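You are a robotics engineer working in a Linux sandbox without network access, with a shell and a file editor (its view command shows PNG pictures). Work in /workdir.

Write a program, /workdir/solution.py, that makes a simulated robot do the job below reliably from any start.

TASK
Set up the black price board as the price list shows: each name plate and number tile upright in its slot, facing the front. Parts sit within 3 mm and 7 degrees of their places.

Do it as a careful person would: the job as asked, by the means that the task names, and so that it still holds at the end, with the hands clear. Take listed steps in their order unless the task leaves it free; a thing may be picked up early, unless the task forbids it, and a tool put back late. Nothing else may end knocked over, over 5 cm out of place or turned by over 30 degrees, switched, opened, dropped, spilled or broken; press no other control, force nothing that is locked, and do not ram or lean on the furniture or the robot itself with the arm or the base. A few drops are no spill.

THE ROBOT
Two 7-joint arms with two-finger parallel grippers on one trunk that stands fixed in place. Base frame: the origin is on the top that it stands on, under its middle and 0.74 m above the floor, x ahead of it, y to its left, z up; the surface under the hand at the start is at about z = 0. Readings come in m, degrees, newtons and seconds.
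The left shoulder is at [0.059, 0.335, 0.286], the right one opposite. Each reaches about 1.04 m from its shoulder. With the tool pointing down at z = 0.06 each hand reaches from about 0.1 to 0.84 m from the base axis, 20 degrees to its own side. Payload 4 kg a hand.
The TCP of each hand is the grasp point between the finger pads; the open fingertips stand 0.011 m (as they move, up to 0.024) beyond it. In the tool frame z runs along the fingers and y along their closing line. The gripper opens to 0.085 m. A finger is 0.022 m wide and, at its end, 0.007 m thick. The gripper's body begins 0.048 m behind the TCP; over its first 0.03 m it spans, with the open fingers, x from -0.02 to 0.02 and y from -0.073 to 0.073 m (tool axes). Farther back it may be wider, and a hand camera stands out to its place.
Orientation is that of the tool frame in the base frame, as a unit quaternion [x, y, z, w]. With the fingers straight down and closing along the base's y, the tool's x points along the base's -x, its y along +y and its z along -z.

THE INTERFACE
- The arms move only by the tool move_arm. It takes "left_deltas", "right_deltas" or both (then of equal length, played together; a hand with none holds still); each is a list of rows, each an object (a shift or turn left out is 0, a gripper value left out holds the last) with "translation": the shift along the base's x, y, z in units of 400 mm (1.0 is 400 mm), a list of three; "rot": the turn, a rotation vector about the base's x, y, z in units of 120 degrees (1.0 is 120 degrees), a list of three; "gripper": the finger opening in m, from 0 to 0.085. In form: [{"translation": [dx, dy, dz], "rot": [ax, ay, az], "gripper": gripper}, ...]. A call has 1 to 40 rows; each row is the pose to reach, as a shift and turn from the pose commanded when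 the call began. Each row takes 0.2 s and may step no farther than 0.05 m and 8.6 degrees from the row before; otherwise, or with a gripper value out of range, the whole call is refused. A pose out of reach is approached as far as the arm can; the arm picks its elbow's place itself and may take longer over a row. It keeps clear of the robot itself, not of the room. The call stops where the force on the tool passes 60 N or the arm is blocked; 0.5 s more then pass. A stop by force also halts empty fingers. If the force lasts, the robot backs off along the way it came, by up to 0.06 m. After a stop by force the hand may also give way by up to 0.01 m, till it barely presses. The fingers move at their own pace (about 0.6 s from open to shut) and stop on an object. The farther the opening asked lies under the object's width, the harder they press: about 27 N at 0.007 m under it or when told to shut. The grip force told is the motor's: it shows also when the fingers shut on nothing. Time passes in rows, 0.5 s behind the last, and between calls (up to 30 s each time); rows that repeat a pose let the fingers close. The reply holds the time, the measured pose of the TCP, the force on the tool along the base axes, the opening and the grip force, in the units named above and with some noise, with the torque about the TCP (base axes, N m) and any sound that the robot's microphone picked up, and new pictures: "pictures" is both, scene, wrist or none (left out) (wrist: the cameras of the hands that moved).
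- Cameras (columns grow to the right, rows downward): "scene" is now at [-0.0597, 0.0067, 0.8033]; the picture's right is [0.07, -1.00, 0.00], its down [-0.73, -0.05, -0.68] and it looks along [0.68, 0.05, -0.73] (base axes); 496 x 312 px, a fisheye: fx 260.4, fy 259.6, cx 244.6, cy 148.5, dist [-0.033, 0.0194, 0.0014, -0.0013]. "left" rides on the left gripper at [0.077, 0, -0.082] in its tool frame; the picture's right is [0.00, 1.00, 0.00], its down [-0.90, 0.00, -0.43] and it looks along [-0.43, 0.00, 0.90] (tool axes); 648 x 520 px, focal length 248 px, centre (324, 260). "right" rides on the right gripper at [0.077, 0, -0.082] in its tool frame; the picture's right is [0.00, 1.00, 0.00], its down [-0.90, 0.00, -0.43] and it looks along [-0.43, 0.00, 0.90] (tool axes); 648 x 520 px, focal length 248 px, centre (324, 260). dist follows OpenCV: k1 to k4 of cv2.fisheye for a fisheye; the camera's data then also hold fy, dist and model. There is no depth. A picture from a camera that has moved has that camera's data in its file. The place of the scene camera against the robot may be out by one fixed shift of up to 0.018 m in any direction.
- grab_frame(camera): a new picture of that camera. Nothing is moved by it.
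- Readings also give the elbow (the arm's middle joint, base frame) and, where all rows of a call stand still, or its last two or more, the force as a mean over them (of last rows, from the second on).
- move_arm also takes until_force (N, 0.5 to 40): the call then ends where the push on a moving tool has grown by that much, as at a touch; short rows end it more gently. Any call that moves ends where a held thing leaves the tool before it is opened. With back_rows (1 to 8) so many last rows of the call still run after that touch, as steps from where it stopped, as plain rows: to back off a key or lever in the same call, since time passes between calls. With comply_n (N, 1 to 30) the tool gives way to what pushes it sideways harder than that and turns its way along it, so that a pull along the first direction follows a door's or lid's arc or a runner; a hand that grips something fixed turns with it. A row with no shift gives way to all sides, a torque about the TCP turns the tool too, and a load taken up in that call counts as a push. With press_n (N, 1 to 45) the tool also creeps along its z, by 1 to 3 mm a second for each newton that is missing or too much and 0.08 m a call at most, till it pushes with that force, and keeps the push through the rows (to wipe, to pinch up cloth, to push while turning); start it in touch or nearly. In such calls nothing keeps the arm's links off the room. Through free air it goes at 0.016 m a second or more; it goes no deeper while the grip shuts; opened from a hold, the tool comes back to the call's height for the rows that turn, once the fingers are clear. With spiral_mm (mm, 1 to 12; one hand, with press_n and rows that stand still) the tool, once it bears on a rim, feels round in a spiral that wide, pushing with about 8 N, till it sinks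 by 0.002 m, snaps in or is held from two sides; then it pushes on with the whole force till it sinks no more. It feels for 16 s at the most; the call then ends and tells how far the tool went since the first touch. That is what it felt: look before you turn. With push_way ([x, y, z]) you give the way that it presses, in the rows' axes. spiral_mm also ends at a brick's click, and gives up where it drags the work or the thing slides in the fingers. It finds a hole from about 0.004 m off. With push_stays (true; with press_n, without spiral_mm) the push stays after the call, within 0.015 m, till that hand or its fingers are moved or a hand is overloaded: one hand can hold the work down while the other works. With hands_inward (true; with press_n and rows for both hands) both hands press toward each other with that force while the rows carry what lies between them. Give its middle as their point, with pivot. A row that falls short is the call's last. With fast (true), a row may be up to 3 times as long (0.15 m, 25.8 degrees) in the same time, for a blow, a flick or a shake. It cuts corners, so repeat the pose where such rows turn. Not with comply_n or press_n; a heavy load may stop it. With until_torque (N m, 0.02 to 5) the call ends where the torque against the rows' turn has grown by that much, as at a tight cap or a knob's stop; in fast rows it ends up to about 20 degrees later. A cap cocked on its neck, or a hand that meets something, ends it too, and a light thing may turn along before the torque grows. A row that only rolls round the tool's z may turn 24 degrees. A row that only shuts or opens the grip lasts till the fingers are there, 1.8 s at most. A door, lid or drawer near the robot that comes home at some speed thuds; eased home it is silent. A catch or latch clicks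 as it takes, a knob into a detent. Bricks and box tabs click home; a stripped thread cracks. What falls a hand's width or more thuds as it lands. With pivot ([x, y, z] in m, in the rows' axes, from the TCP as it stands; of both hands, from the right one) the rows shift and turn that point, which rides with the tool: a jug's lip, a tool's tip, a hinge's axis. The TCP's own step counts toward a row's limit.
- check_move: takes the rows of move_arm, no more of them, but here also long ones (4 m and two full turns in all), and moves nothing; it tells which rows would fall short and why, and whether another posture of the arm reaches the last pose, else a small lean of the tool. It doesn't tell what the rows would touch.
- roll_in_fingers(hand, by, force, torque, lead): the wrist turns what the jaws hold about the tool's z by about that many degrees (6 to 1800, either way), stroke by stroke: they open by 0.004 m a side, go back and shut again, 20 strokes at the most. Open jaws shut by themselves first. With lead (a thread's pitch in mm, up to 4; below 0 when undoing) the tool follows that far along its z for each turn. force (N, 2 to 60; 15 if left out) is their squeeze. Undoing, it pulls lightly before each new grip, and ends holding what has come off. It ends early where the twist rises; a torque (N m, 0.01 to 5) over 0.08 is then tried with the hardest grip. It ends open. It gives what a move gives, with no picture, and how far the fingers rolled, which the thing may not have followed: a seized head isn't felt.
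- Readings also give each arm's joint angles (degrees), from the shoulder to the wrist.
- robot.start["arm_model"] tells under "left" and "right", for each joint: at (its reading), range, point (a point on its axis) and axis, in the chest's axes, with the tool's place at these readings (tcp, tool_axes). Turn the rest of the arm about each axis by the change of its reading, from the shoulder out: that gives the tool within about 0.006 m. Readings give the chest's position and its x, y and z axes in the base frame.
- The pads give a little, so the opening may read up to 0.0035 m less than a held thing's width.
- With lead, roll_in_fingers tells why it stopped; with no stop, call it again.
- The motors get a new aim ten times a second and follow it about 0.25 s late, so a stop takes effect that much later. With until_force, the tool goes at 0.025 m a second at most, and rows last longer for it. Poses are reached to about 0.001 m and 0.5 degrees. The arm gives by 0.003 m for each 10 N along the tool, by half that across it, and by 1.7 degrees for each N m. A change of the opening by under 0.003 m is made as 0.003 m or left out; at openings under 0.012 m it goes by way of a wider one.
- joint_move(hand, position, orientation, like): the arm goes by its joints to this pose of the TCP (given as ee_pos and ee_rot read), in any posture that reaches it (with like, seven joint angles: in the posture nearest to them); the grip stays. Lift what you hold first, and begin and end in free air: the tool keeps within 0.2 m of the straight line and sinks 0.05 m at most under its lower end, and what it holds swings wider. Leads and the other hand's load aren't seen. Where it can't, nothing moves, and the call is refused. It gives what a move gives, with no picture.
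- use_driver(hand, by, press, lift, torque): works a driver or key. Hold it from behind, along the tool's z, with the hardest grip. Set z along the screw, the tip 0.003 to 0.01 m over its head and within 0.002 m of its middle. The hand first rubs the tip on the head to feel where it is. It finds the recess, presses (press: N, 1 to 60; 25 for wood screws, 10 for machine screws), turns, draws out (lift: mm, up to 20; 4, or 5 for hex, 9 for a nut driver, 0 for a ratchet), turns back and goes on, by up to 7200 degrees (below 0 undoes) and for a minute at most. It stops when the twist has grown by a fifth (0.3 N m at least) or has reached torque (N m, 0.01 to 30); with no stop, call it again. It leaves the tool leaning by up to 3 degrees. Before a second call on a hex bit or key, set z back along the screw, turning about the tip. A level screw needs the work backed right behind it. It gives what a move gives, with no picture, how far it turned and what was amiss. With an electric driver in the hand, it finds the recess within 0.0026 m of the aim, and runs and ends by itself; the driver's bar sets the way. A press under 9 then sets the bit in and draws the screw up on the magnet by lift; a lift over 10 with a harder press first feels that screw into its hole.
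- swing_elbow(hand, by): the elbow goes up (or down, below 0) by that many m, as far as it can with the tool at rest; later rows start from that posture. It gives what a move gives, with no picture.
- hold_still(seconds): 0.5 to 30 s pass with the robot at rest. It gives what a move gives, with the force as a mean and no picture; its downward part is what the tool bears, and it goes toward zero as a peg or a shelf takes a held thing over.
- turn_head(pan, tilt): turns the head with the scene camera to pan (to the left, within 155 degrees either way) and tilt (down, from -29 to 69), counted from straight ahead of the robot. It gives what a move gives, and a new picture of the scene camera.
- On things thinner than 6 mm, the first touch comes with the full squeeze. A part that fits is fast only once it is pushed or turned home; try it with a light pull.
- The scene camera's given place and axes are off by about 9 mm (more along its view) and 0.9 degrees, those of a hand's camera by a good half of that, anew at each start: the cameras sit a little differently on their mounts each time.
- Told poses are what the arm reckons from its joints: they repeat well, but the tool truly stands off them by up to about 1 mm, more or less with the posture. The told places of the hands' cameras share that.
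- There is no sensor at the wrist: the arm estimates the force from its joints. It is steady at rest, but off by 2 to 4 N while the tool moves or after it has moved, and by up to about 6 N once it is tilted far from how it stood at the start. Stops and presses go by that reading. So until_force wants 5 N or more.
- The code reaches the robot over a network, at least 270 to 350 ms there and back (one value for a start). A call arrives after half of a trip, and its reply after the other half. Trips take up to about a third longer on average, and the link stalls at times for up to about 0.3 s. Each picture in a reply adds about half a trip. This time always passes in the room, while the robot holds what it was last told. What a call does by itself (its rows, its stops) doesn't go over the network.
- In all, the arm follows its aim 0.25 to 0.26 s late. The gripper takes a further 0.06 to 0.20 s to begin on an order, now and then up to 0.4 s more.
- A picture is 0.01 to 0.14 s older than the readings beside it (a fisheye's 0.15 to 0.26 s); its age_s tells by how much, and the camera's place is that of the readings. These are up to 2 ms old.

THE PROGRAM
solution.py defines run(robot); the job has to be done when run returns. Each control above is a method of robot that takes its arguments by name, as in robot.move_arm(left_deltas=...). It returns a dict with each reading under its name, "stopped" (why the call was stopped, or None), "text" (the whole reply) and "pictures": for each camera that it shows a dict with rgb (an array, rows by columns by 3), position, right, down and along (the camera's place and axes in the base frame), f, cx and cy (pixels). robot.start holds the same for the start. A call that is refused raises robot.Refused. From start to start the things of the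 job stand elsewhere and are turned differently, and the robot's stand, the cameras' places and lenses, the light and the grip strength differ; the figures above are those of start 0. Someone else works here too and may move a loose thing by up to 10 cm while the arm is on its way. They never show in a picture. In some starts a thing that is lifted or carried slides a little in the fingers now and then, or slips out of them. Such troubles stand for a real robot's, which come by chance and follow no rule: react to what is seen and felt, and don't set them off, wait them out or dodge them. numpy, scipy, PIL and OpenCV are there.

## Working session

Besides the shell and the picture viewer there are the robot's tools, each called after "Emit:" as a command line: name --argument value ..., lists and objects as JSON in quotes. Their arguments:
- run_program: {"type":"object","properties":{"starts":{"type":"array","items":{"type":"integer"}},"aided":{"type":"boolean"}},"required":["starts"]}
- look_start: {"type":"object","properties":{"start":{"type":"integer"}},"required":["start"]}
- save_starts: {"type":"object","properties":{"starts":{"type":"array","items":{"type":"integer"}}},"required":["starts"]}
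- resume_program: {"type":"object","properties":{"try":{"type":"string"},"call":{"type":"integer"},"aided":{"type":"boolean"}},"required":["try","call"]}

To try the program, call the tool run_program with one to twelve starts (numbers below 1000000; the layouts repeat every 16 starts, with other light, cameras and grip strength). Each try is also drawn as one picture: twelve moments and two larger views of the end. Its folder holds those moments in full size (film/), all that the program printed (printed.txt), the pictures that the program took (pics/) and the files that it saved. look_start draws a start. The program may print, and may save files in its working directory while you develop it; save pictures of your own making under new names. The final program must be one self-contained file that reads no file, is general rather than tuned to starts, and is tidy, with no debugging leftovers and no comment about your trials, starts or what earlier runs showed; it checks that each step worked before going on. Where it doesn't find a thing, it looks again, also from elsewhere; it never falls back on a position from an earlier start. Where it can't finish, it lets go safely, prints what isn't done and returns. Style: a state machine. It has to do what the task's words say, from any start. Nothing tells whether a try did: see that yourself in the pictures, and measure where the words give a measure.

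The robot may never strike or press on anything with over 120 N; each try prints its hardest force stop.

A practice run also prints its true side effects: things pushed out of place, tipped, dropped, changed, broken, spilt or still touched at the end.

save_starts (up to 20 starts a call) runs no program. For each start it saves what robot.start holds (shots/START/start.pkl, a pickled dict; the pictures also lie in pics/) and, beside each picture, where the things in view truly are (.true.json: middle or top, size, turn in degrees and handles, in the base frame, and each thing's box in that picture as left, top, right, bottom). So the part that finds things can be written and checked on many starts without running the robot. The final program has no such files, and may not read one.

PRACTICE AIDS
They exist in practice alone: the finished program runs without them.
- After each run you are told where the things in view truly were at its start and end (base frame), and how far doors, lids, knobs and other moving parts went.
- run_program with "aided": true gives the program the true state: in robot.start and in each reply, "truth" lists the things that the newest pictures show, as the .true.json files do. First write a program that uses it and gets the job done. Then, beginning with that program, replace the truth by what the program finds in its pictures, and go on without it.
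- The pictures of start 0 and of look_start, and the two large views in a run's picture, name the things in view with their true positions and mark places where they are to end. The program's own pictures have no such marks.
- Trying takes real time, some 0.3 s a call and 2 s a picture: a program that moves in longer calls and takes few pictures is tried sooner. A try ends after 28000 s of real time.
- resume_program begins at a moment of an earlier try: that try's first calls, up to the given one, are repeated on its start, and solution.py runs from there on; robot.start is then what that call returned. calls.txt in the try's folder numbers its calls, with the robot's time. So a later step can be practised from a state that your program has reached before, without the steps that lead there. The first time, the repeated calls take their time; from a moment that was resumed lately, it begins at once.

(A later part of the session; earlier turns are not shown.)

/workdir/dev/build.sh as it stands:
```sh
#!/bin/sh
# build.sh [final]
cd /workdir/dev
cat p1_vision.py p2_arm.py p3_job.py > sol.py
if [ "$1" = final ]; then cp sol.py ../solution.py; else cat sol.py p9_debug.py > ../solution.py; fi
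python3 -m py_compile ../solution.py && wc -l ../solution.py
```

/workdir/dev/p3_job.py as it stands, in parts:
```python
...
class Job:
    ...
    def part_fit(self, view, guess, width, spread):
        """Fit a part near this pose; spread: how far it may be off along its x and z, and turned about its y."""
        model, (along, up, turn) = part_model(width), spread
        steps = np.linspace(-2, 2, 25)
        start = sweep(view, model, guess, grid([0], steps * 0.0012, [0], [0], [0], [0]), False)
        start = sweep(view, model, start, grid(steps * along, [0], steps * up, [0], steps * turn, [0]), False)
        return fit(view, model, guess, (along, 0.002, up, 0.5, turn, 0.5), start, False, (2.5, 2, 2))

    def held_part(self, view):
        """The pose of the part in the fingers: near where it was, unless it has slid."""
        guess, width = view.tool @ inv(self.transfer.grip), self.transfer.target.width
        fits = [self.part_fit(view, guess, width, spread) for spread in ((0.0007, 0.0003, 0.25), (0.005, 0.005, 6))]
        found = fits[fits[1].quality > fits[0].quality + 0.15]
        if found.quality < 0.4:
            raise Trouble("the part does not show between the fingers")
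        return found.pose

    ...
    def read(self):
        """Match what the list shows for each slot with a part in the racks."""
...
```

```bash
cd /workdir/dev && python3 - <<'E'
s=open('p3_job.py').read()
a='''        fits = [self.part_fit(view, guess, width, spread) for spread in ((0.0007, 0.0003, 0.25), (0.005, 0.005, 6))]
        found = fits[fits[1].quality > fits[0].quality + 0.15]
'''
b='''        near, far = (self.part_fit(view, guess, width, spread) for spread in ((0.0007, 0.0003, 0.25), (0.005, 0.005, 6)))
        found = far if far.quality > near.quality + 0.15 else near
'''
assert a in s
open('p3_job.py','w').write(s.replace(a,b))
E
./build.sh; cd ../runs; awk '/^READ/{exit} {print}' 009_start4/debug.txt | cut -c1-230 | grep -v ' pic ' | head -70; for i in 0 4 10 11; do grep -h 'mount\|chosen\|runner\|part q' 009_start$i/debug.txt; done
```

```text
1129 ../solution.py
SURVEY cpu=1 
   sight price board True q0=0.93 qmax=0.94 n=8 [310.21 126.72 -85.  ] 
   sight number rack True q0=0.95 qmax=0.95 n=8 [ 258.94  498.07 -125.94] 
   sight plate rack False q0=0.28 qmax=0.35 n=8  
   sight price list True q0=0.88 qmax=0.88 n=8 [579.24 108.22 -92.54] 
   sight plate rack True q0=0.94 qmax=0.94 n=8 [ 229.2  -161.05  -89.91] 
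  #1 t=5.6 move left 3 [0.4221, 0.4375, 0.3632] w 0.0238 F [-0.1, 0.0, 0.3] j [   6    9   28   87   -4   85 -158]  
  #2 t=7.7 move right 3 [0.3742, 0.0378, 0.2798] w 0.0242 F [0.1, 0.0, 0.0] j [ 50  25   0  79   0  76 131]  
CALIBRATE cpu=4 
  #3 t=12.6 move right 20 [0.2615, -0.3999, 0.3317] w 0.0242 F [1.5, 0.2, 0.5] j [ 21 -17  29 114   8  81  27]  
  #4 t=16.4 move right 11 [0.2006, -0.6396, 0.36] w 0.0242 F [2.0, 1.1, 0.0] j [-10   5  62  94  -4  84   8]  
  #5 check ['left'] left hand would fall short: row 6, 7, 8, 9 (row 6: joint 6, 7 at its end (1 is at the shoulder); short by 0.014 m and 97.0 degrees; another posture of the arm reaches the last pose)
  #6 check ['left'] left hand would fall short: row 5, 6, 7 (row 5: joint 6, 7 at its end (1 is at the shoulder); short by 0.012 m and 105.0 degrees; another posture of the arm reaches the last pose)
  #7 check ['left'] left hand would fall short: row 5, 6 (row 5: joint 6, 7 at its end (1 is at the shoulder); short by 0.021 m and 108.0 degrees; another posture of the arm reaches the last pose)
  #8 check ['left'] every row is in reach
  #9 t=22.7 move left 20 [0.3069, 0.1037, 0.2655] w 0.0238 F [-0.1, 1.1, -0.5] j [ 32  16  -6  98  -5  80 -76]  
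  #10 t=24.6 move left 5 [0.2777, 0.0208, 0.24] w 0.0238 F [-0.1, 0.9, 0.0] j [ 43  27 -15  87   3  84 -62]  
   sight price board True q0=0.41 qmax=0.94 n=9 [328.33 135.55 -85.12] [-3.72  9.69  3.17 -0.04  0.4  -0.12]
  #12 check ['left'] every row is in reach
  #13 t=29.8 move left 11 [0.2998, 0.1227, 0.2321] w 0.0238 F [-0.4, 1.5, 1.4] j [  39    6   -2  115    0   59 -113]  
   sight price board True q0=0.94 qmax=0.94 n=1 [318.06 141.76 -85.12] [-10.8    0.     3.62  -0.38   0.25  -0.11]
TROUBLE CALIBRATE Trouble('the left camera has seen too little of the board')
CALIBRATE cpu=6 
  #15 check ['left'] every row is in reach
  #16 t=35.8 move left 20 [0.3634, 0.1258, 0.2321] w 0.0238 F [1.4, 1.6, -0.5] j [ 17  14 -20 106   5  61  48]  
  #17 t=38.1 move left 7 [0.3865, 0.127, 0.2312] w 0.0238 F [0.7, 1.0, -1.0] j [ 10  17 -28 103   9  62 103]  
   sight price board True q0=0.42 qmax=0.95 n=9 [314.92 123.51 -85.15] [ 7.11 -4.72  3.37  0.03 -0.33 -0.15]
  #19 check ['left'] every row is in reach
  #20 t=43.4 move left 11 [0.347, 0.2299, 0.2371] w 0.0238 F [-1.3, 1.3, 0.0] j [ 12  18 -13 102   6  79  54]  
   sight price board True q0=0.94 qmax=0.94 n=1 [323.47 123.65 -85.16] [ 7.71  3.81  0.84  0.12  0.06 -0.16]
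  #22 check ['left'] every row is in reach
  #23 t=47.0 move left 8 [0.2637, 0.1717, 0.2285] w 0.0238 F [0.0, 1.4, -0.2] j [ 21  -1 -17 123   0  57   2]  
   sight price board True q0=0.95 qmax=0.95 n=1 [328.26 129.13 -84.85] [2.67 9.06 3.51 0.18 0.27 0.15]
  #25 check ['left'] every row is in reach
  #26 t=50.6 move left 8 [0.2981, 0.0209, 0.2383] w 0.0238 F [0.4, 1.2, 2.0] j [ 43  28 -12  85   3  84 -61]  
   sight price board True q0=0.92 qmax=0.92 n=1 [327.81 134.97 -85.04] [-3.19  9.12  3.28 -0.09  0.28 -0.04]
  #28 check ['left'] every row is in reach
  #29 t=54.8 move left 11 [0.2987, 0.1219, 0.2314] w 0.0238 F [-0.6, 1.7, 0.2] j [  41    6    0  115    0   58 -112]  
   sight price board True q0=0.95 qmax=0.95 n=1 [317.75 140.29 -84.97] [-9.36 -0.43  3.58 -0.42  0.11  0.03]
   mount [ 1.69  6.22  6.58  0.07  0.5  -0.17] resid [0.28 0.26 0.67 0.18 0.58 0.14 0.37 0.14 0.   0.  ]
  #31 t=59.2 move left 14 [0.1993, 0.6405, 0.3597] w 0.0238 F [-0.4, 1.5, 0.3] j [ 42 -19  87  94  19  87 -21]  
  #32 check ['right'] every row is in reach
  #33 t=65.2 move right 20 [0.2683, 0.1233, 0.2288] w 0.0242 F [1.4, -0.2, -0.1] j [  47   33  -30   81   16   71 -122]  
   sight price board True q0=0.96 qmax=0.96 n=1 [312.39 134.   -84.78] [-3.56 -6.33 -9.87 -0.68  0.07  0.22]
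  #35 check ['right'] every row is in reach
  #36 t=69.9 move right 10 [0.2112, 0.1263, 0.1938] w 0.0242 F [-0.4, 0.7, 1.0] j [ 42  25 -42 108  34  40 -88]  
   sight price board True q0=0.97 qmax=0.97 n=1 [314.93 130.29 -84.82] [  0.35  -4.11 -10.83  -0.43  -0.46   0.18]
  #38 check ['right'] every row is in reach
  #39 t=73.6 move right 9 [0.2792, 0.0629, 0.2174] w 0.0242 F [-0.2, 1.7, -0.3] j [ 24  37 -60  92  33  71 -29]  
   sight price board True q0=0.94 qmax=0.94 n=1 [318.66 123.96 -84.76] [ 6.99 -0.96 -9.62  0.01 -0.57  0.24]
  #41 check ['right'] every row is in reach
  #42 t=77.2 move right 8 [0.3172, -0.0531, 0.1955] w 0.0242 F [0.6, 1.3, -0.1] j [-18  31 -84 124  50  43  12]  
   sight price board True q0=0.96 qmax=0.96 n=1 [325.41 128.72 -84.88] [  2.83   6.19 -10.01   0.46  -0.19   0.12]
  #44 check ['right'] every row is in reach
  #45 t=81.3 move right 10 [0.3934, 0.1677, 0.2169] w 0.0242 F [1.8, -0.2, 1.3] j [ 33  60 -72  56  55  93  79]  
   sight price board True q0=0.94 qmax=0.94 n=1 [325.56 132.35 -84.98] [ -0.77   6.65 -10.08   0.28   0.3    0.01]
   mount [ -0.59   0.14 -10.76   0.35  -0.33  -0.24] resid [0.32 0.21 0.43 0.19 0.9  0.26 0.4  0.35 0.   0.  ]
   mount [-0.8   2.95 -8.81 -0.68  0.22 -0.12] resid [0.59 0.21 0.52 0.16 0.44 0.22 0.   0.  ]
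   mount [-0.54  1.01 -1.5  -0.23 -0.1  -0.05] resid [0.36 0.63 0.53 0.29 1.07 0.13 0.55 0.21 0.   0.  ]
   chosen [2 3 0] [1.   0.99 1.  ] 
   runner [0.77 0.91 0.79]
   chosen [ 6  4  0 10  3  7  9  5 11] [0.96 0.97 0.98 0.97 0.9  0.97 0.99 0.99 0.98] 
   runner [0.96 0.7  0.85 0.8  0.68 0.97 0.3  0.4  0.82]
   part q=0.80 70 77 [ 0.14 -0.5  -0.12 -0.55  0.36 -0.15]
   part q=0.80 70 77 [ 0.12 -0.5  -0.1  -0.55  0.42 -0.15]
   mount [ 1.69  6.22  6.58  0.07  0.5  -0.17] resid [0.28 0.26 0.67 0.18 0.58 0.14 0.37 0.14 0.   0.  ]
   mount [ -0.59   0.14 -10.76   0.35  -0.33  -0.24] resid [0.32 0.21 0.43 0.19 0.9  0.26 0.4  0.35 0.   0.  ]
   chosen [2 3 0] [1. 1. 1.] 
   runner [0.76 0.9  0.78]
   chosen [ 7  4  0 10  3  6  9  5 11] [0.93 0.96 0.97 0.97 0.63 0.89 0.99 0.94 0.96] 
   runner [0.94 0.73 0.85 0.79 0.62 0.88 0.29 0.4  0.78]
   chosen [ 7  4  0 10  3  6  9  5 11] [0.94 0.96 0.97 0.97 0.63 0.89 0.99 0.95 0.96] 
   runner [0.94 0.73 0.85 0.79 0.62 0.89 0.29 0.4  0.79]
   chosen [ 7  4  0 10  3  6  9  5 11] [0.94 0.96 0.97 0.97 0.66 0.89 0.99 0.95 0.96] 
   runner [0.94 0.73 0.86 0.79 0.62 0.89 0.29 0.4  0.79]
   chosen [ 7  4  0 10  3  6  9  5 11] [0.96 0.96 0.99 0.97 0.92 0.91 0.99 0.95 0.96] 
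   runner [0.96 0.73 0.86 0.8  0.62 0.91 0.31 0.4  0.81]
   part q=0.76 67 77 [ 0.06  0.03  0.4  -0.18 -0.78  0.06]
   part q=0.76 67 77 [ 0.12  0.08  0.47 -0.11 -0.93  0.1 ]
   mount [ 5.72  1.48 -3.27 -0.16 -0.09 -0.76] resid [0.29 0.13 0.82 0.22 0.25 0.14 0.31 0.17 0.   0.  ]
   mount [ 0.06  0.04 -3.89 -0.17 -0.13  0.16] resid [0.84 0.26 1.03 0.23 1.06 0.27 0.59 0.13 0.   0.  ]
   chosen [2 3 0] [1. 1. 1.] 
   runner [0.76 0.9  0.8 ]
   chosen [ 6  4  0 10  3  7  9  5 11] [0.94 0.93 0.94 0.96 0.91 0.96 0.98 0.97 0.96] 
   runner [0.97 0.69 0.85 0.8  0.62 0.94 0.37 0.4  0.78]
   part q=0.76 68 77 [ 0.05 -0.03 -0.24 -0.24 -0.52 -0.13]
   part q=0.76 68 77 [ 0.15 -0.04 -0.44 -0.24 -0.68 -0.14]
   mount [-2.11  0.7  -6.49 -0.76  0.05 -0.2 ] resid [0.54 0.05 0.62 0.17 0.76 0.12 1.08 0.26 0.   0.  ]
   mount [  0.24 -11.08  -6.14  -0.25  -0.33  -0.91] resid [0.22 0.19 0.7  0.13 0.88 0.25 0.   0.  ]
   chosen [2 3 0] [1. 1. 1.] 
   runner [0.76 0.9  0.78]
   chosen [ 7  4  0 10  3  6  9  5 11] [0.93 0.94 0.96 0.98 0.84 0.94 0.99 0.95 0.97] 
   runner [0.95 0.68 0.85 0.78 0.59 0.92 0.27 0.39 0.79]
   chosen [ 7  4  0 10  3  6  9  5 11] [0.93 0.96 0.96 0.98 0.84 0.94 0.99 0.96 0.97] 
   runner [0.95 0.68 0.86 0.79 0.62 0.92 0.27 0.48 0.79]
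   chosen [ 6  4  0 10  3  7  9  5 11] [0.95 0.96 0.96 0.98 0.93 0.95 0.99 0.96 0.97] 
   runner [0.96 0.68 0.86 0.79 0.62 0.94 0.3  0.48 0.79]
   part q=0.84 72 77 [-0.26 -0.35  0.05 -0.17 -0.36 -0.07]
   part q=0.84 72 77 [-0.23 -0.35  0.   -0.18 -0.43 -0.07]
```

```bash
cd /workdir/dev; wc -l p*.py; cat p1_vision.py
```

```text
  515 p1_vision.py
  141 p2_arm.py
  413 p3_job.py
   60 p9_debug.py
 1129 total
"""Set up the price board as the price list shows.

Everything is found with the hand cameras, by fitting box models to the edges
in a picture. A state machine (class Job) reads the list and the racks and then
carries one part after the other from its rack to its slot on the board.

Lengths are in m and angles in degrees; poses are 4 x 4 matrices. In the frame
of a stand or part, x runs to the right as seen from its front, y to its back
and z up.
"""
import itertools
from dataclasses import dataclass
from enum import Enum, auto

import cv2
import numpy as np
from numpy.linalg import inv, norm
from scipy.ndimage import gaussian_filter1d, map_coordinates
from scipy.optimize import least_squares, linear_sum_assignment
from scipy.spatial.transform import Rotation


class Trouble(Exception):
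    """A step did not work."""


# ---------------------------------------------------------------- poses

def frame(shift=(0, 0, 0), turn=(0, 0, 0)):
    """Pose, or stack of poses, from a shift and a rotation vector."""
    axes = Rotation.from_rotvec(np.array(turn, float), degrees=True).as_matrix()
    pose = np.zeros(axes.shape[:-2] + (4, 4))
    pose[..., :3, :3], pose[..., :3, 3], pose[..., 3, 3] = axes, shift, 1
    return pose


def offset(six):
    return frame(six[..., :3], six[..., 3:])


def shift_and_turn(pose):
    return np.r_[pose[:3, 3], Rotation.from_matrix(pose[:3, :3]).as_rotvec(degrees=True)]


def apply(pose, points):
    return np.asarray(points) @ np.swapaxes(pose[..., :3, :3], -1, -2) + (
        pose[..., None, :3, 3] if pose.ndim > 2 else pose[:3, 3])


def yaw_of(pose):
    return np.degrees(np.arctan2(pose[1, 0], pose[0, 0]))


def level(pose):
    """The nearest pose that stands upright on the table."""
    return frame((*pose[:2, 3], 0), (0, 0, yaw_of(pose)))


def raised(pose, by):
    return frame((0, 0, by)) @ pose


def unit(vectors):
    return vectors / np.maximum(norm(vectors, axis=-1, keepdims=True), 1e-12)


def wrap(angle):
    return (angle + 180) % 360 - 180


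def grid(*axes):
    return np.array(list(itertools.product(*axes)), float)


# ---------------------------------------------------------------- pictures

DOWN = frame(turn=(0, 180, 0))
MOUNT = frame((0.077, 0, -0.082), (0, -25.5, 0)) @ frame(turn=(0, 0, 90))
FINGERS = np.array([(268, 258), (380, 258), (404, 300), (455, 312), (648, 470),
                    (648, 520), (0, 520), (0, 470), (193, 312), (244, 300)])


class View:
    """A hand camera's picture, with the poses of the camera and the tool."""

    def __init__(self, picture, tool, mount):
        self.rgb = picture["rgb"].astype(np.float32)
        self.f = picture["f"]
        self.centre = np.array([picture["cx"], picture["cy"]]) - 0.5
        self.tool, self.camera = tool, tool @ mount
        self.free = np.zeros(self.rgb.shape[:2], np.uint8)
        self.free[4:-4, 4:-4] = 1
        cv2.fillPoly(self.free, [FINGERS], 0)
        self.directions = self.edge_directions()

    def project(self, pose, points):
        local = apply(inv(self.camera) @ pose, points)
        return self.centre + self.f * local[..., :2] / np.maximum(local[..., 2:], 1e-3)

    def mask(self, pose, size):
        """Leave out of all fits what a box of this size covers."""
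        corners = self.project(pose, grid(*np.outer(size, (-0.5, 0.5))))
        cv2.fillConvexPoly(self.free, cv2.convexHull(corners.round().astype(np.int32)), 0)

    def nearest(self, image, pixels):
        """Values of an image at these pixels; those of its rim outside it."""
        rows, columns = self.free.shape
        at = (pixels + 0.5).astype(int)
        return image[at[..., 1].clip(0, rows - 1), at[..., 0].clip(0, columns - 1)]

    def colours(self, pixels):
        return np.stack([map_coordinates(self.rgb[..., c], [pixels[..., 1], pixels[..., 0]],
                                         order=1, mode="nearest") for c in range(3)], -1)

    def edge_directions(self):
        """Normals of colour steps and of bright lines, as vectors of twice their angle."""
        smooth = cv2.GaussianBlur(self.rgb, (0, 0), 0.8)
        dx, dy = (cv2.Sobel(smooth, -1, *order, scale=1 / 8) for order in ((1, 0), (0, 1)))
        steps = np.dstack([(dx * dx - dy * dy).mean(2), (2 * dx * dy).mean(2)])
        steps /= (dx * dx + dy * dy).mean(2)[..., None] + 16
        xx, xy, yy = (cv2.Sobel(smooth.mean(2), -1, *order, scale=1 / 4)
                      for order in ((2, 0), (1, 1), (0, 2)))
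        lines = np.dstack([yy - xx, -2 * xy]) * (xx + yy < 0)[..., None]
        lines /= norm(lines, axis=2, keepdims=True) + 8
        return [cv2.GaussianBlur(image, (0, 0), 1.0) for image in (steps, 1.5 * lines)]

    def table_colour(self):
        pixels = self.project(np.eye(4), grid(np.arange(0.05, 0.6, 0.01), np.arange(-0.6, 0.6, 0.01), [0]))
        colours = self.nearest(self.rgb, pixels[self.nearest(self.free, pixels) > 0])
        plain = colours[np.ptp(colours, axis=1) < 0.2 * colours.max(1)]
        return np.median(plain, axis=0) if len(plain) else np.full(3, 128.0)

    def materials(self):
        """For each material a map, from 0 to 1, of where the picture shows it."""
        def ramp(value, low, high):
            return np.clip((value - low) / (high - low), 0, 1)

        rgb = cv2.GaussianBlur(self.rgb, (0, 0), 0.8) / self.table_colour()
        red, green, blue = np.moveaxis(rgb, 2, 0)
        light = rgb.max(2)
        chroma = np.ptp(rgb, axis=2) / (light + 0.15)
        coloured = ramp(chroma, 0.14, 0.24)
        warm = ramp((green - blue) / (np.abs(red - blue) + 0.02), 0.15, 0.3) * (red > green)
        vivid = np.maximum(ramp(chroma, 0.52, 0.62), ramp(chroma, 0.25, 0.35) * (1 - warm))
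        white = ramp(light, 1.1, 1.25) * (1 - coloured)
        wood = coloured * warm
        return {"black": ramp(-light, -0.72, -0.6) * (1 - ramp(chroma, 0.25, 0.35)),
                "white": white, "vivid": vivid, "paper": ramp(light, 0.7, 0.9) * (1 - coloured),
                "tile rack": np.maximum(wood, 0.5 * white), "plate rack": np.maximum(wood, 0.7 * vivid)}


# ---------------------------------------------------------------- model fitting

STEP, LINE, LINE_END = range(3)


class Model:
    """A rigid thing: boxes that hide what is behind them, marks to fit, and
    patches of known material for finding it from afar."""

    def __init__(self):
        self.boxes, self.marks, self.patches, self.rim = [], [], [], []

    def add_box(self, middle, size):
        self.boxes.append((np.subtract(middle, np.divide(size, 2)), np.add(middle, np.divide(size, 2))))

    def add_edge(self, start, end, kind=STEP, pitch=0.008):
        span = np.subtract(end, start)
        count = max(3, round(norm(span) / pitch))
        for share in (np.arange(count) + 1) / (count + 1):
            self.marks.append((*(start + share * span), *unit(span), kind))

    def add_outline(self, corners, pitch=0.008):
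        for start, end in zip(corners, np.roll(corners, 1, axis=0)):
            self.add_edge(start, end, pitch=pitch)

    def visible_marks(self, view, pose, masked):
        marks = np.array(self.marks)
        rays = apply(inv(pose), view.camera[:3, 3]) - marks[:, :3]
        rays[rays == 0] = 1e-9
        shown = np.ones(len(marks), bool)
        for low, high in self.boxes:
            cuts = (np.array([low + 1e-4, high - 1e-4])[:, None] - marks[:, :3]) / rays
            shown &= cuts.max(0).min(1) < np.maximum(cuts.min(0).max(1), 0)
        if masked:
            shown &= view.nearest(view.free, view.project(pose, marks[:, :3])) > 0
        return marks[shown]


def rectangle(middle, size):
    """Corners of a level rectangle."""
    return middle + np.array([(-1, -1, 0), (1, -1, 0), (1, 1, 0), (-1, 1, 0)]) * (size[0] / 2, size[1] / 2, 0)


def mark_normals(view, pose, marks):
    """Where the marks fall in the picture, and the directions across them."""
    pixels = view.project(pose, marks[:, :3])
    along = unit(view.project(pose, marks[:, :3] + 1e-3 * marks[:, 3:6]) - pixels)
    return pixels, np.where(marks[:, 6:] == LINE_END, along, along[:, ::-1] * (-1, 1))


def crosswise(marks):
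    """Which marks fix a thing's place along its x."""
    return (np.abs(marks[:, 3]) < 0.5) | (marks[:, 6] == LINE_END)


def sweep(view, model, pose, offsets, masked=True):
    """Of these offsets from a pose, the one whose marks lie best on the picture's edges."""
    marks = model.visible_marks(view, pose, masked)
    x, y = mark_normals(view, pose, marks)[1].T
    doubled = np.stack([x * x - y * y, 2 * x * y], 1) * np.where(crosswise(marks), 3, 1)[:, None]
    poses = pose @ offset(offsets)

    def agreement(kind, image, beyond=0.0):
        some = marks[:, 6] == kind
        pixels = view.project(poses, marks[some, :3] + beyond * marks[some, 3:6])
        return np.einsum("pmk,mk->p", view.nearest(view.directions[image], pixels), doubled[some])

    score = (agreement(STEP, STEP) + agreement(LINE, LINE)
             + (agreement(LINE_END, LINE, 0.002) - agreement(LINE_END, LINE, -0.002)) / 6
             - 1e-3 * norm(offsets / np.maximum(np.abs(offsets).max(0), 1e-9), axis=1))
    return poses[score.argmax()]


def trace(view, pose, marks, reach):
    """The picture's edges within reach (pixels) of the marks: places, normals, which were found."""
    pixels, normals = mark_normals(view, pose, marks)
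    across = np.arange(-reach - 3, reach + 3.1, 0.25)
    sideways = normals[:, ::-1] * (-1, 1) * np.where(marks[:, 6:] == LINE_END, 0.4, 1)
    profiles = np.mean([view.colours((pixels + side * sideways)[:, None] + normals[:, None] * across[:, None])
                        for side in (-1, 0, 1)], axis=0)
    steps = norm(gaussian_filter1d(profiles, 3, axis=1, order=1), axis=2) * 4 / np.sqrt(3)
    lines = gaussian_filter1d(profiles.mean(2), 4.5, axis=1, order=2) * -16
    response = np.where(marks[:, 6:] == LINE, lines, steps)
    before, middle, after = response[:, :-2], response[:, 1:-1], response[:, 2:]
    across = across[1:-1]
    peak = (middle > before) & (middle >= after) & (middle > 2.5) & (np.abs(across) <= reach)
    merit = peak * np.sqrt(np.abs(middle)) * np.exp(-(across / reach) ** 2)
    best = np.arange(len(marks)), merit.argmax(1)
    bend = np.minimum((before - 2 * middle + after)[best], -1e-6)
    found = across[best[1]] + (0.125 * (before - after)[best] / bend).clip(-0.2, 0.2)
    return pixels + normals * found[:, None], normals, peak[best]


@dataclass
class Fit:
    pose: np.ndarray
    marks: np.ndarray
    matched: np.ndarray

    @property
    def quality(self):
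        """Share of matched marks, among the lengthwise or the crosswise ones, whichever is less."""
        cross = crosswise(self.marks)
        return min(self.matched[some].sum() / (some.sum() + 3) for some in (cross, ~cross))


def fit(view, model, prior, spread, start=None, masked=True, reaches=(4, 2.5, 1.5)):
    """Fit a model's marks to a picture. Spread: how far the pose may be from the prior, by axis."""
    spread = np.array(spread, float)
    six = np.zeros(6) if start is None else shift_and_turn(inv(prior) @ start) / spread
    probes = np.vstack([np.zeros(6), 1e-3 * np.eye(6)])
    for reach in reaches:
        pose = prior @ offset(six * spread)
        marks = model.visible_marks(view, pose, masked)
        if len(marks) < 6:
            return Fit(pose, marks, np.zeros(len(marks), bool))
        places, normals, found = trace(view, pose, marks, reach)
        for tolerance in (reach / 2, reach / 3, reach / 4, reach / 4):
            misses = ((view.project(prior @ offset((six + probes) * spread), marks[:, :3]) - places)
                      * normals).sum(2)
            slopes = (misses[1:] - misses[0]) / 1e-3
            weighted = slopes * found / (1 + (misses[0] / tolerance) ** 2) / 0.4 ** 2
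            six -= np.linalg.solve(weighted @ slopes.T + np.eye(6), weighted @ misses[0] + six)
    return Fit(prior @ offset(six * spread), marks, found & (np.abs(misses[0]) < 0.8))


def track(view, model, pose, calibrated, span=6):
    """Fit a thing that stands on the table near this pose."""
    pixel = norm(view.camera[:3, 3] - pose[:3, 3] - (0, 0, 0.06)) / view.f
    shifts = 2 * pixel * np.arange(-span, span + 1)
    turns = np.degrees(2 * pixel / 0.12) * np.arange(-4, 5)
    heights = [0] if calibrated else [-0.008, 0, 0.008]
    start = sweep(view, model, pose, grid(shifts, shifts, heights, [0], [0], turns))
    height, tilt = (0.0015, 0.2) if calibrated else (0.008, 0.8)
    return fit(view, model, level(start), (0.02, 0.02, height, tilt, tilt, 5), start)


def search(view, model, calibrated):
    """The best fit of a thing that may stand anywhere on the table."""
    maps = view.materials()
    maps = {name: np.where(view.free, image, 0.3) for name, image in maps.items()}
    material, points = model.patches[0]
    spots = grid(np.arange(0.05, 0.7, 0.01), np.arange(-0.7, 0.7, 0.01), [0])
    pixels = view.project(np.eye(4), spots + (0, 0, points[:, 2].mean()))
    spots = spots[view.nearest(cv2.blur(maps[material], (21, 21)) * view.free, pixels) > 0.35]
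    guesses = []
    for yaw in range(0, 360, 6):
        poses = frame(spots, np.tile((0, 0, yaw), (len(spots), 1)))
        score = sum(view.nearest(maps[name], view.project(poses, points)).mean(1)
                    for name, points in model.patches)
        if model.rim:
            rim = [view.nearest(maps[material], view.project(poses, points)) for points in model.rim]
            score -= np.min(rim, axis=0).mean(1)
        guesses += [(score[k], yaw, spots[k]) for k in np.argsort(-score)[:40]]
    tried = []
    for _, yaw, spot in sorted(guesses, key=lambda guess: -guess[0]):
        if len(tried) < 8 and all(abs(wrap(yaw - y)) > 10 or norm(spot - s) > 0.025 for y, s in tried):
            tried.append((yaw, spot))
    fits = [track(view, model, frame(spot, (0, 0, yaw)), calibrated) for yaw, spot in tried]
    return max(fits, key=lambda found: found.matched.sum() * found.quality, default=None)


def camera_mount(sightings):
    """A camera's pose in the tool frame, from (view, board's pose) pairs."""
    corners = grid((-0.12, 0.12), (-0.06, 0.06), (0.02, 0.09))
    seen = [apply(inv(view.camera) @ pose, corners) for view, pose in sightings]
    guess = level(sightings[-1][1])

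    def misfit(values):
        board = apply(guess @ offset(values[6:]), corners)
        misses = [apply(view.tool @ MOUNT @ offset(values[:6]), local) - board
                  for (view, _), local in zip(sightings, seen)]
        spread = (0.006, 0.006, 0.006, 0.7, 0.7, 0.7, 1, 1, 0.0005, 0.1, 0.1, 10)
        return np.r_[np.ravel(misses) / 0.001, values / spread]

    return MOUNT @ offset(least_squares(misfit, np.zeros(12), x_scale="jac").x[:6])


# ---------------------------------------------------------------- the things of the job

TILE, PLATE, THICK, TALL = 0.04, 0.12, 0.008, 0.06
FLOOR, DEPTH, PLAY = 0.01, 0.014, 0.0008


@dataclass(eq=False)
class Slot:
    stand: "Stand"
    row: int
    x: float
    width: float
    filled: bool

    @property
    def seat(self):
        """Pose of the middle of a seated part, in the stand's frame."""
        y, top = self.stand.step(self.row)
        return frame((self.x, y, top - DEPTH + TALL / 2))


class Stand:
    """A flight of steps with slots in them: the board or a rack."""

    def __init__(self, name, material, width, rows, run, rise, slots, filled):
        self.name, self.material, self.width = name, material, width
        self.rows, self.run, self.rise = rows, run, rise
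        self.slots = [Slot(self, row, x, size, filled) for row in range(rows) for x, size in slots]
        self.pose = None

    def step(self, row):
        return (row - (self.rows - 1) / 2) * self.run, FLOOR + DEPTH + row * self.rise

    def model(self):
        model, tops, rim = Model(), [], []
        for row in range(self.rows):
            y, top = self.step(row)
            model.add_box((0, y, top / 2), (self.width, self.run, top))
            corners = rectangle((0, y, top), (self.width, self.run))
            for side in range(4):
                if side != 2 or row == self.rows - 1:
                    model.add_edge(corners[side], corners[(side + 1) % 4], pitch=0.008 if side % 2 else 0.014)
            tops += list(grid(np.linspace(-0.44, 0.44, 8) * self.width, (y - 0.017, y + 0.017), [top]))
            rim += list(grid((-self.width / 2 - 0.015, self.width / 2 + 0.015), (y - 0.015, y + 0.015), [top]))
        for row, side in ((0, -1), (self.rows - 1, 1)):
            y, top = self.step(row)
            rim += list(grid(np.linspace(-0.4, 0.4, 6) * self.width, [y + side * (self.run / 2 + 0.015)], [top]))
        model.patches.append((self.material, np.array(tops)))
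        model.rim = [np.array(rim), np.array(rim) * (1, 1, 0)]
        for slot in self.slots:
            if slot.filled:
                model.add_box(slot.seat[:3, 3], (slot.width, THICK, TALL))
        self.add_details(model)
        return model

    def add_details(self, model):
        raise NotImplementedError


class Rack(Stand):
    def add_details(self, model):
        tops = []
        for slot in self.slots:
            if slot.filled:
                top = slot.seat[:3, 3] + (0, 0, TALL / 2)
                model.add_outline(rectangle(top, (slot.width, THICK)))
                tops += [top + (share * slot.width, 0, 0) for share in (-0.3, 0, 0.3)]
            else:
                model.add_outline(rectangle((slot.x, *self.step(slot.row)), (slot.width + 2 * PLAY, THICK + 2 * PLAY)))
        if tops:
            model.patches.append(("white" if self.slots[0].width == TILE else "vivid", np.array(tops)))


class Board(Stand):
    TABS = ((-0.022, 0.026, 0.04), (0.048, 0.01, 0.012), (0.164, 0.026, 0.03))

    def __init__(self):
        super().__init__("price board", "black", 0.356, 3, 0.058, 0.03,
                         [(-0.098, PLATE), (0.018, TILE), (0.078, TILE), (0.124, TILE)], False)

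    def add_details(self, model):
        for row in range(self.rows):
            y, top = self.step(row)
            for x, width, height in self.TABS:
                model.add_box((x, y, top + height / 2), (width + 0.002, 0.008, height))
        for slot, side in itertools.product(self.slots, (-1, 1)):
            y, top = self.step(slot.row)
            ends = grid(slot.x + np.array([-1, 1]) * (slot.width / 2 + PLAY), [y + side * 0.00605], [top])
            model.add_edge(*ends, LINE)
            model.marks += 2 * [(*end, outward, 0, 0, LINE_END) for end, outward in zip(ends, (-1, 1))]


class PriceList:
    """The leaning card: for each step, from the lowest up, a coloured label and three digits."""
    name = "price list"
    CARD = frame((0, -0.0965, 0), (60, 0, 0))
    ROWS, DIGITS = (0.1125, 0.173, 0.2335), (0.08, 0.117, 0.142)
    LABEL_X, LABEL = -0.045, (0.152, 0.048)

    def __init__(self):
        self.pose = None

    def label_points(self, row):
        """Points on a label, around its lettering."""
        return apply(self.CARD, grid(self.LABEL_X + np.linspace(-0.065, 0.065, 8),
                                     self.ROWS[row] + np.array([-0.018, 0.018]), [0]))

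    def model(self):
        model = Model()
        model.add_outline(apply(self.CARD, rectangle((0, 0.155, 0), (0.42, 0.304))), 0.02)
        for y in self.ROWS:
            model.add_outline(apply(self.CARD, rectangle((self.LABEL_X, y, 0), self.LABEL)))
        paper = np.r_[grid((-0.13, 0.038), self.ROWS, [0]), grid(np.linspace(-0.19, 0.19, 8), (0.02, 0.065), [0])]
        model.patches = [("vivid", np.vstack([self.label_points(row) for row in range(3)])),
                         ("paper", apply(self.CARD, paper))]
        return model


def part_model(width):
    """A tile or plate, a little smaller than its measures, as its rounded corners show."""
    width, tall = width - 0.0005, TALL - 0.0005
    model = Model()
    model.add_box((0, 0, 0), (width, THICK, tall))
    top, bottom = (rectangle((0, 0, z), (width, THICK)) for z in (tall / 2, -tall / 2))
    model.add_outline(top, 0.005)
    model.add_outline(bottom, 0.005)
    for start, end in zip(top, bottom):
        model.add_edge(start, end, pitch=0.006)
    return model


# ---------------------------------------------------------------- reading

def glyph(view, pose, size):
    """The dark sign on a patch of this size about a pose's origin (x right, y up), scaled to a norm."""
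    def patch(x, y):
        points = np.stack(np.broadcast_arrays(x[None, :], y[:, None], 0.0), -1)
        return view.colours(view.project(pose, points.reshape(-1, 3))).mean(1).reshape(len(y), len(x))

    x, y = np.linspace(-0.5, 0.5, 36) * size[0], np.linspace(0.5, -0.5, 48) * size[1]
    grey = patch(x, y)
    dark, light = np.percentile(grey, (3, 85))
    ink = ((light - grey) / max(light - dark, 1)).clip(0, 1)
    count, pieces, stats, middles = cv2.connectedComponentsWithStats((ink > 0.45).astype(np.uint8))
    if count < 2 or light - dark < 0.25 * light:
        return np.zeros(24 * 18)
    central = stats[1:, 4] / (1 + (norm(middles[1:] - (18, 24), axis=1) / 8) ** 2)
    ink *= cv2.dilate((pieces == 1 + central.argmax()).astype(np.uint8), np.ones((5, 5), np.uint8))
    moments = cv2.moments(ink)
    scale = np.sqrt(moments["mu02"] / moments["m00"]) / 5.5
    aspect = (x[1] - x[0]) / (y[0] - y[1])
    warp = np.array([[scale / aspect, 0, moments["m10"] / moments["m00"] - 8.5 * scale / aspect],
                     [0, scale, moments["m01"] / moments["m00"] - 11.5 * scale]])
    sign = cv2.warpAffine(ink, warp, (18, 24), flags=cv2.INTER_LINEAR | cv2.WARP_INVERSE_MAP)
    sign = cv2.GaussianBlur(sign, (0, 0), 0.7) - cv2.GaussianBlur(sign, (0, 0), 3)
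    return unit((sign - sign.mean()).ravel())


def hue(view, pose, points):
    """The colour at these points as a unit vector, whatever its brightness and paleness."""
    colour = np.median(view.colours(view.project(pose, points)), axis=0) / view.table_colour()
    return unit(colour - colour.mean())


def part_look(view, pose, width):
    """What tells a part at this pose from the others: a plate's colour or a tile's digit."""
    if width == PLATE:
        return hue(view, pose, grid(np.linspace(-0.05, 0.05, 15), [0], [TALL / 2]))
    return glyph(view, pose @ frame((0, -THICK / 2, 0.006), (90, 0, 0)), (0.032, 0.042))


def listed_look(view, pose, slot):
    """The same for what the price list at this pose shows for a slot of the board."""
    if slot.width == PLATE:
        return hue(view, pose, PriceList().label_points(slot.row))
    column = [other for other in slot.stand.slots if other.row == slot.row].index(slot) - 1
    place = frame((PriceList.DIGITS[column], PriceList.ROWS[slot.row] + 0.001, 0))
    return glyph(view, pose @ PriceList.CARD @ place, (0.028, 0.042))


def new_things():
    return (Board(),
            Rack("number rack", "tile rack", 0.22, 3, 0.058, 0.03,
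                 [(x, TILE) for x in (-0.081, -0.027, 0.027, 0.081)], True),
            Rack("plate rack", "plate rack", 0.15, 4, 0.052, 0.026, [(0, PLATE)], True),
            PriceList())
```

```bash
cd /workdir/dev; cat p2_arm.py
```

```text
# ---------------------------------------------------------------- arms

OPEN, SHUT = 0.024, 0.0
PASS, CARRY = 0.19, 0.23  # heights of the TCP at which an empty and a loaded hand clear the stands


def heading(tool):
    """How far a tool that points about downward is turned about the vertical."""
    _, _, z, w = Rotation.from_matrix((tool @ DOWN)[:3, :3]).as_quat()
    return np.degrees(2 * np.arctan2(z, w))


def at_least(pose, height):
    return raised(pose, max(0, height - pose[2, 3]))


def gap(pose, other):
    """Distance and angle between two poses."""
    six = shift_and_turn(inv(pose) @ other)
    return np.array([norm(six[:3]), norm(six[3:])])


def course(start, goal, turn=None, pace=0.04, arch=0.0):
    """Tool poses, a row apart, from start to goal, with this turn about the vertical."""
    if turn is None:
        turn = wrap(heading(goal) - heading(start))
    first, last = (shift_and_turn(frame(turn=(0, 0, -heading(pose))) @ pose @ DOWN)[3:] for pose in (start, goal))
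    shift = goal[:3, 3] - start[:3, 3]
    count = 1 + int(max((norm(shift) + 3 * arch) / pace, (abs(turn) + norm(last - first)) / 8))
    shares = np.linspace(0, 1, count + 1)[1:, None]
    places = start[:3, 3] + shares * shift + np.sin(np.pi * shares) * (0, 0, arch)
    return (frame(places, (heading(start) + shares * turn) * (0, 0, 1))
            @ frame(turn=first + shares * (last - first)) @ DOWN)


class Arm:
    UPPER_ARM, FOREARM, HAND = 0.4208, 0.3143, 0.3095

    def __init__(self, robot, side):
        self.robot, self.side, self.reading = robot, side, robot.start
        self.sign = 1 if side == "left" else -1
        self.shoulder = np.add(robot.start["chest position"], robot.start["arm_model"][side]["point"][1])
        self.mount, self.calibrated = MOUNT, False
        self.view = View(robot.start["pictures"][side], self.pose, self.mount)
        self.scatter = np.zeros(3)  # how far the tool is thought to stand off its commanded place

    @property
    def pose(self):
        turn = Rotation.from_quat(self.reading[f"{self.side}_ee_rot"]).as_rotvec(degrees=True)
        return frame(self.reading[f"{self.side}_ee_pos"], turn)

    @property
    def width(self):
        return self.reading[f"{self.side}_width"]

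    @property
    def roll(self):
        return self.reading[f"{self.side}_joint angles"][6]

    def posture(self, tool):
        """With the elbow up: the wrist's distance and bearing from the shoulder, its bend and its roll."""
        wrist = apply(tool, (0, 0, -self.HAND)) - self.shoulder
        stretch, along = norm(wrist), unit(wrist)
        out = (self.UPPER_ARM ** 2 - self.FOREARM ** 2 + stretch ** 2) / (2 * stretch)
        elbow = out * along + np.sqrt(max(self.UPPER_ARM ** 2 - out ** 2, 0)) * unit((0, 0, 1) - along[2] * along)
        forearm = unit(wrist - elbow)
        x, y, z = forearm @ tool[:3, :3]
        angles = np.arctan2((wrist[1], np.hypot(x, y), -self.sign * y), (wrist[0], z, x))
        return stretch, *np.degrees(angles)

    def strain(self, tool):
        """0 for an easy pose, about 1 for one at a limit of the arm."""
        stretch, bearing, bend, roll = self.posture(tool)
        excess = ((0.34 - stretch) / 0.09, (stretch - 0.65) / 0.08, (abs(bearing) - 100) / 50,
                  (bend - 85) / 30, (20 - bend) / 20, (abs(roll) - 115) / 55)
        return np.sum(np.maximum(excess, 0) ** 2)

    def turn_between(self, start, goal, roll):
        """The turn about the vertical that keeps the last joint, now at roll, off its stop."""
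        (_, before, _, _), (_, after, _, final) = self.posture(start), self.posture(goal)
        rough = wrap(after - before) - self.sign * (final - roll)
        return rough + wrap(heading(goal) - heading(start) - rough)

    def rows(self, poses):
        now = self.pose
        return [{"translation": ((pose[:3, 3] - now[:3, 3] + self.scatter) / 0.4).tolist(),
                 "rot": (shift_and_turn(pose @ inv(now))[3:] / 120).tolist()} for pose in poses]

    def can_follow(self, *goals):
        """Whether the arm reaches these poses one after the other."""
        poses, roll = [self.pose], self.roll
        for goal in goals:
            poses += list(course(poses[-1], goal, self.turn_between(poses[-1], goal, roll))[::-5][::-1])
            roll = self.posture(goal)[3]
        try:
            reply = self.robot.check_move(**{f"{self.side}_deltas": self.rows(poses[1:])})
        except self.robot.Refused:
            return False
        return "fall short" not in reply["text"]

    def play(self, poses, **options):
        """Run through these poses. Tells whether that went without a stop."""
        for first in range(0, len(poses), 20):
            some = poses[first:first + 20]
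            self.reading = self.robot.move_arm(**{f"{self.side}_deltas": self.rows(some)}, **options)
            miss = self.pose[:3, 3] - some[-1][:3, 3]
            self.scatter = 0.6 * miss * (norm(miss) < 0.002 and not self.reading["stopped"])
            if self.reading["stopped"]:
                return False
        return True

    def expect(self, goal):
        if np.any(gap(self.pose, goal) > (0.005, 2)):
            raise Trouble(f"the {self.side} hand did not get where it should")

    def feel_to(self, goal, pace=0.005, force=8):
        """A straight move that ends at a touch. Tells whether it went without one."""
        return self.play(course(self.pose, goal, pace=pace), until_force=force)

    def feel_round(self):
        """Press down lightly and circle till what the hand holds sinks."""
        self.reading = self.robot.move_arm(**{f"{self.side}_deltas": 3 * [{}]},
                                           press_n=9, spiral_mm=3, push_way=[0, 0, -1])
        self.scatter = np.zeros(3)

    def rise(self, height):
        if self.pose[2, 3] < height - 0.005:
            goal = at_least(self.pose, height)
            self.play(course(self.pose, goal, pace=0.02))
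            self.expect(goal)

        rows = [{"gripper": opening}] + 2 * [{}]
        self.reading = self.robot.move_arm(**{f"{self.side}_deltas": rows})

    def look(self):
        self.reading = {**self.reading, **self.robot.grab_frame(camera=self.side)}
        self.view = View(self.reading["pictures"][self.side], self.pose, self.mount)
        return self.view
```

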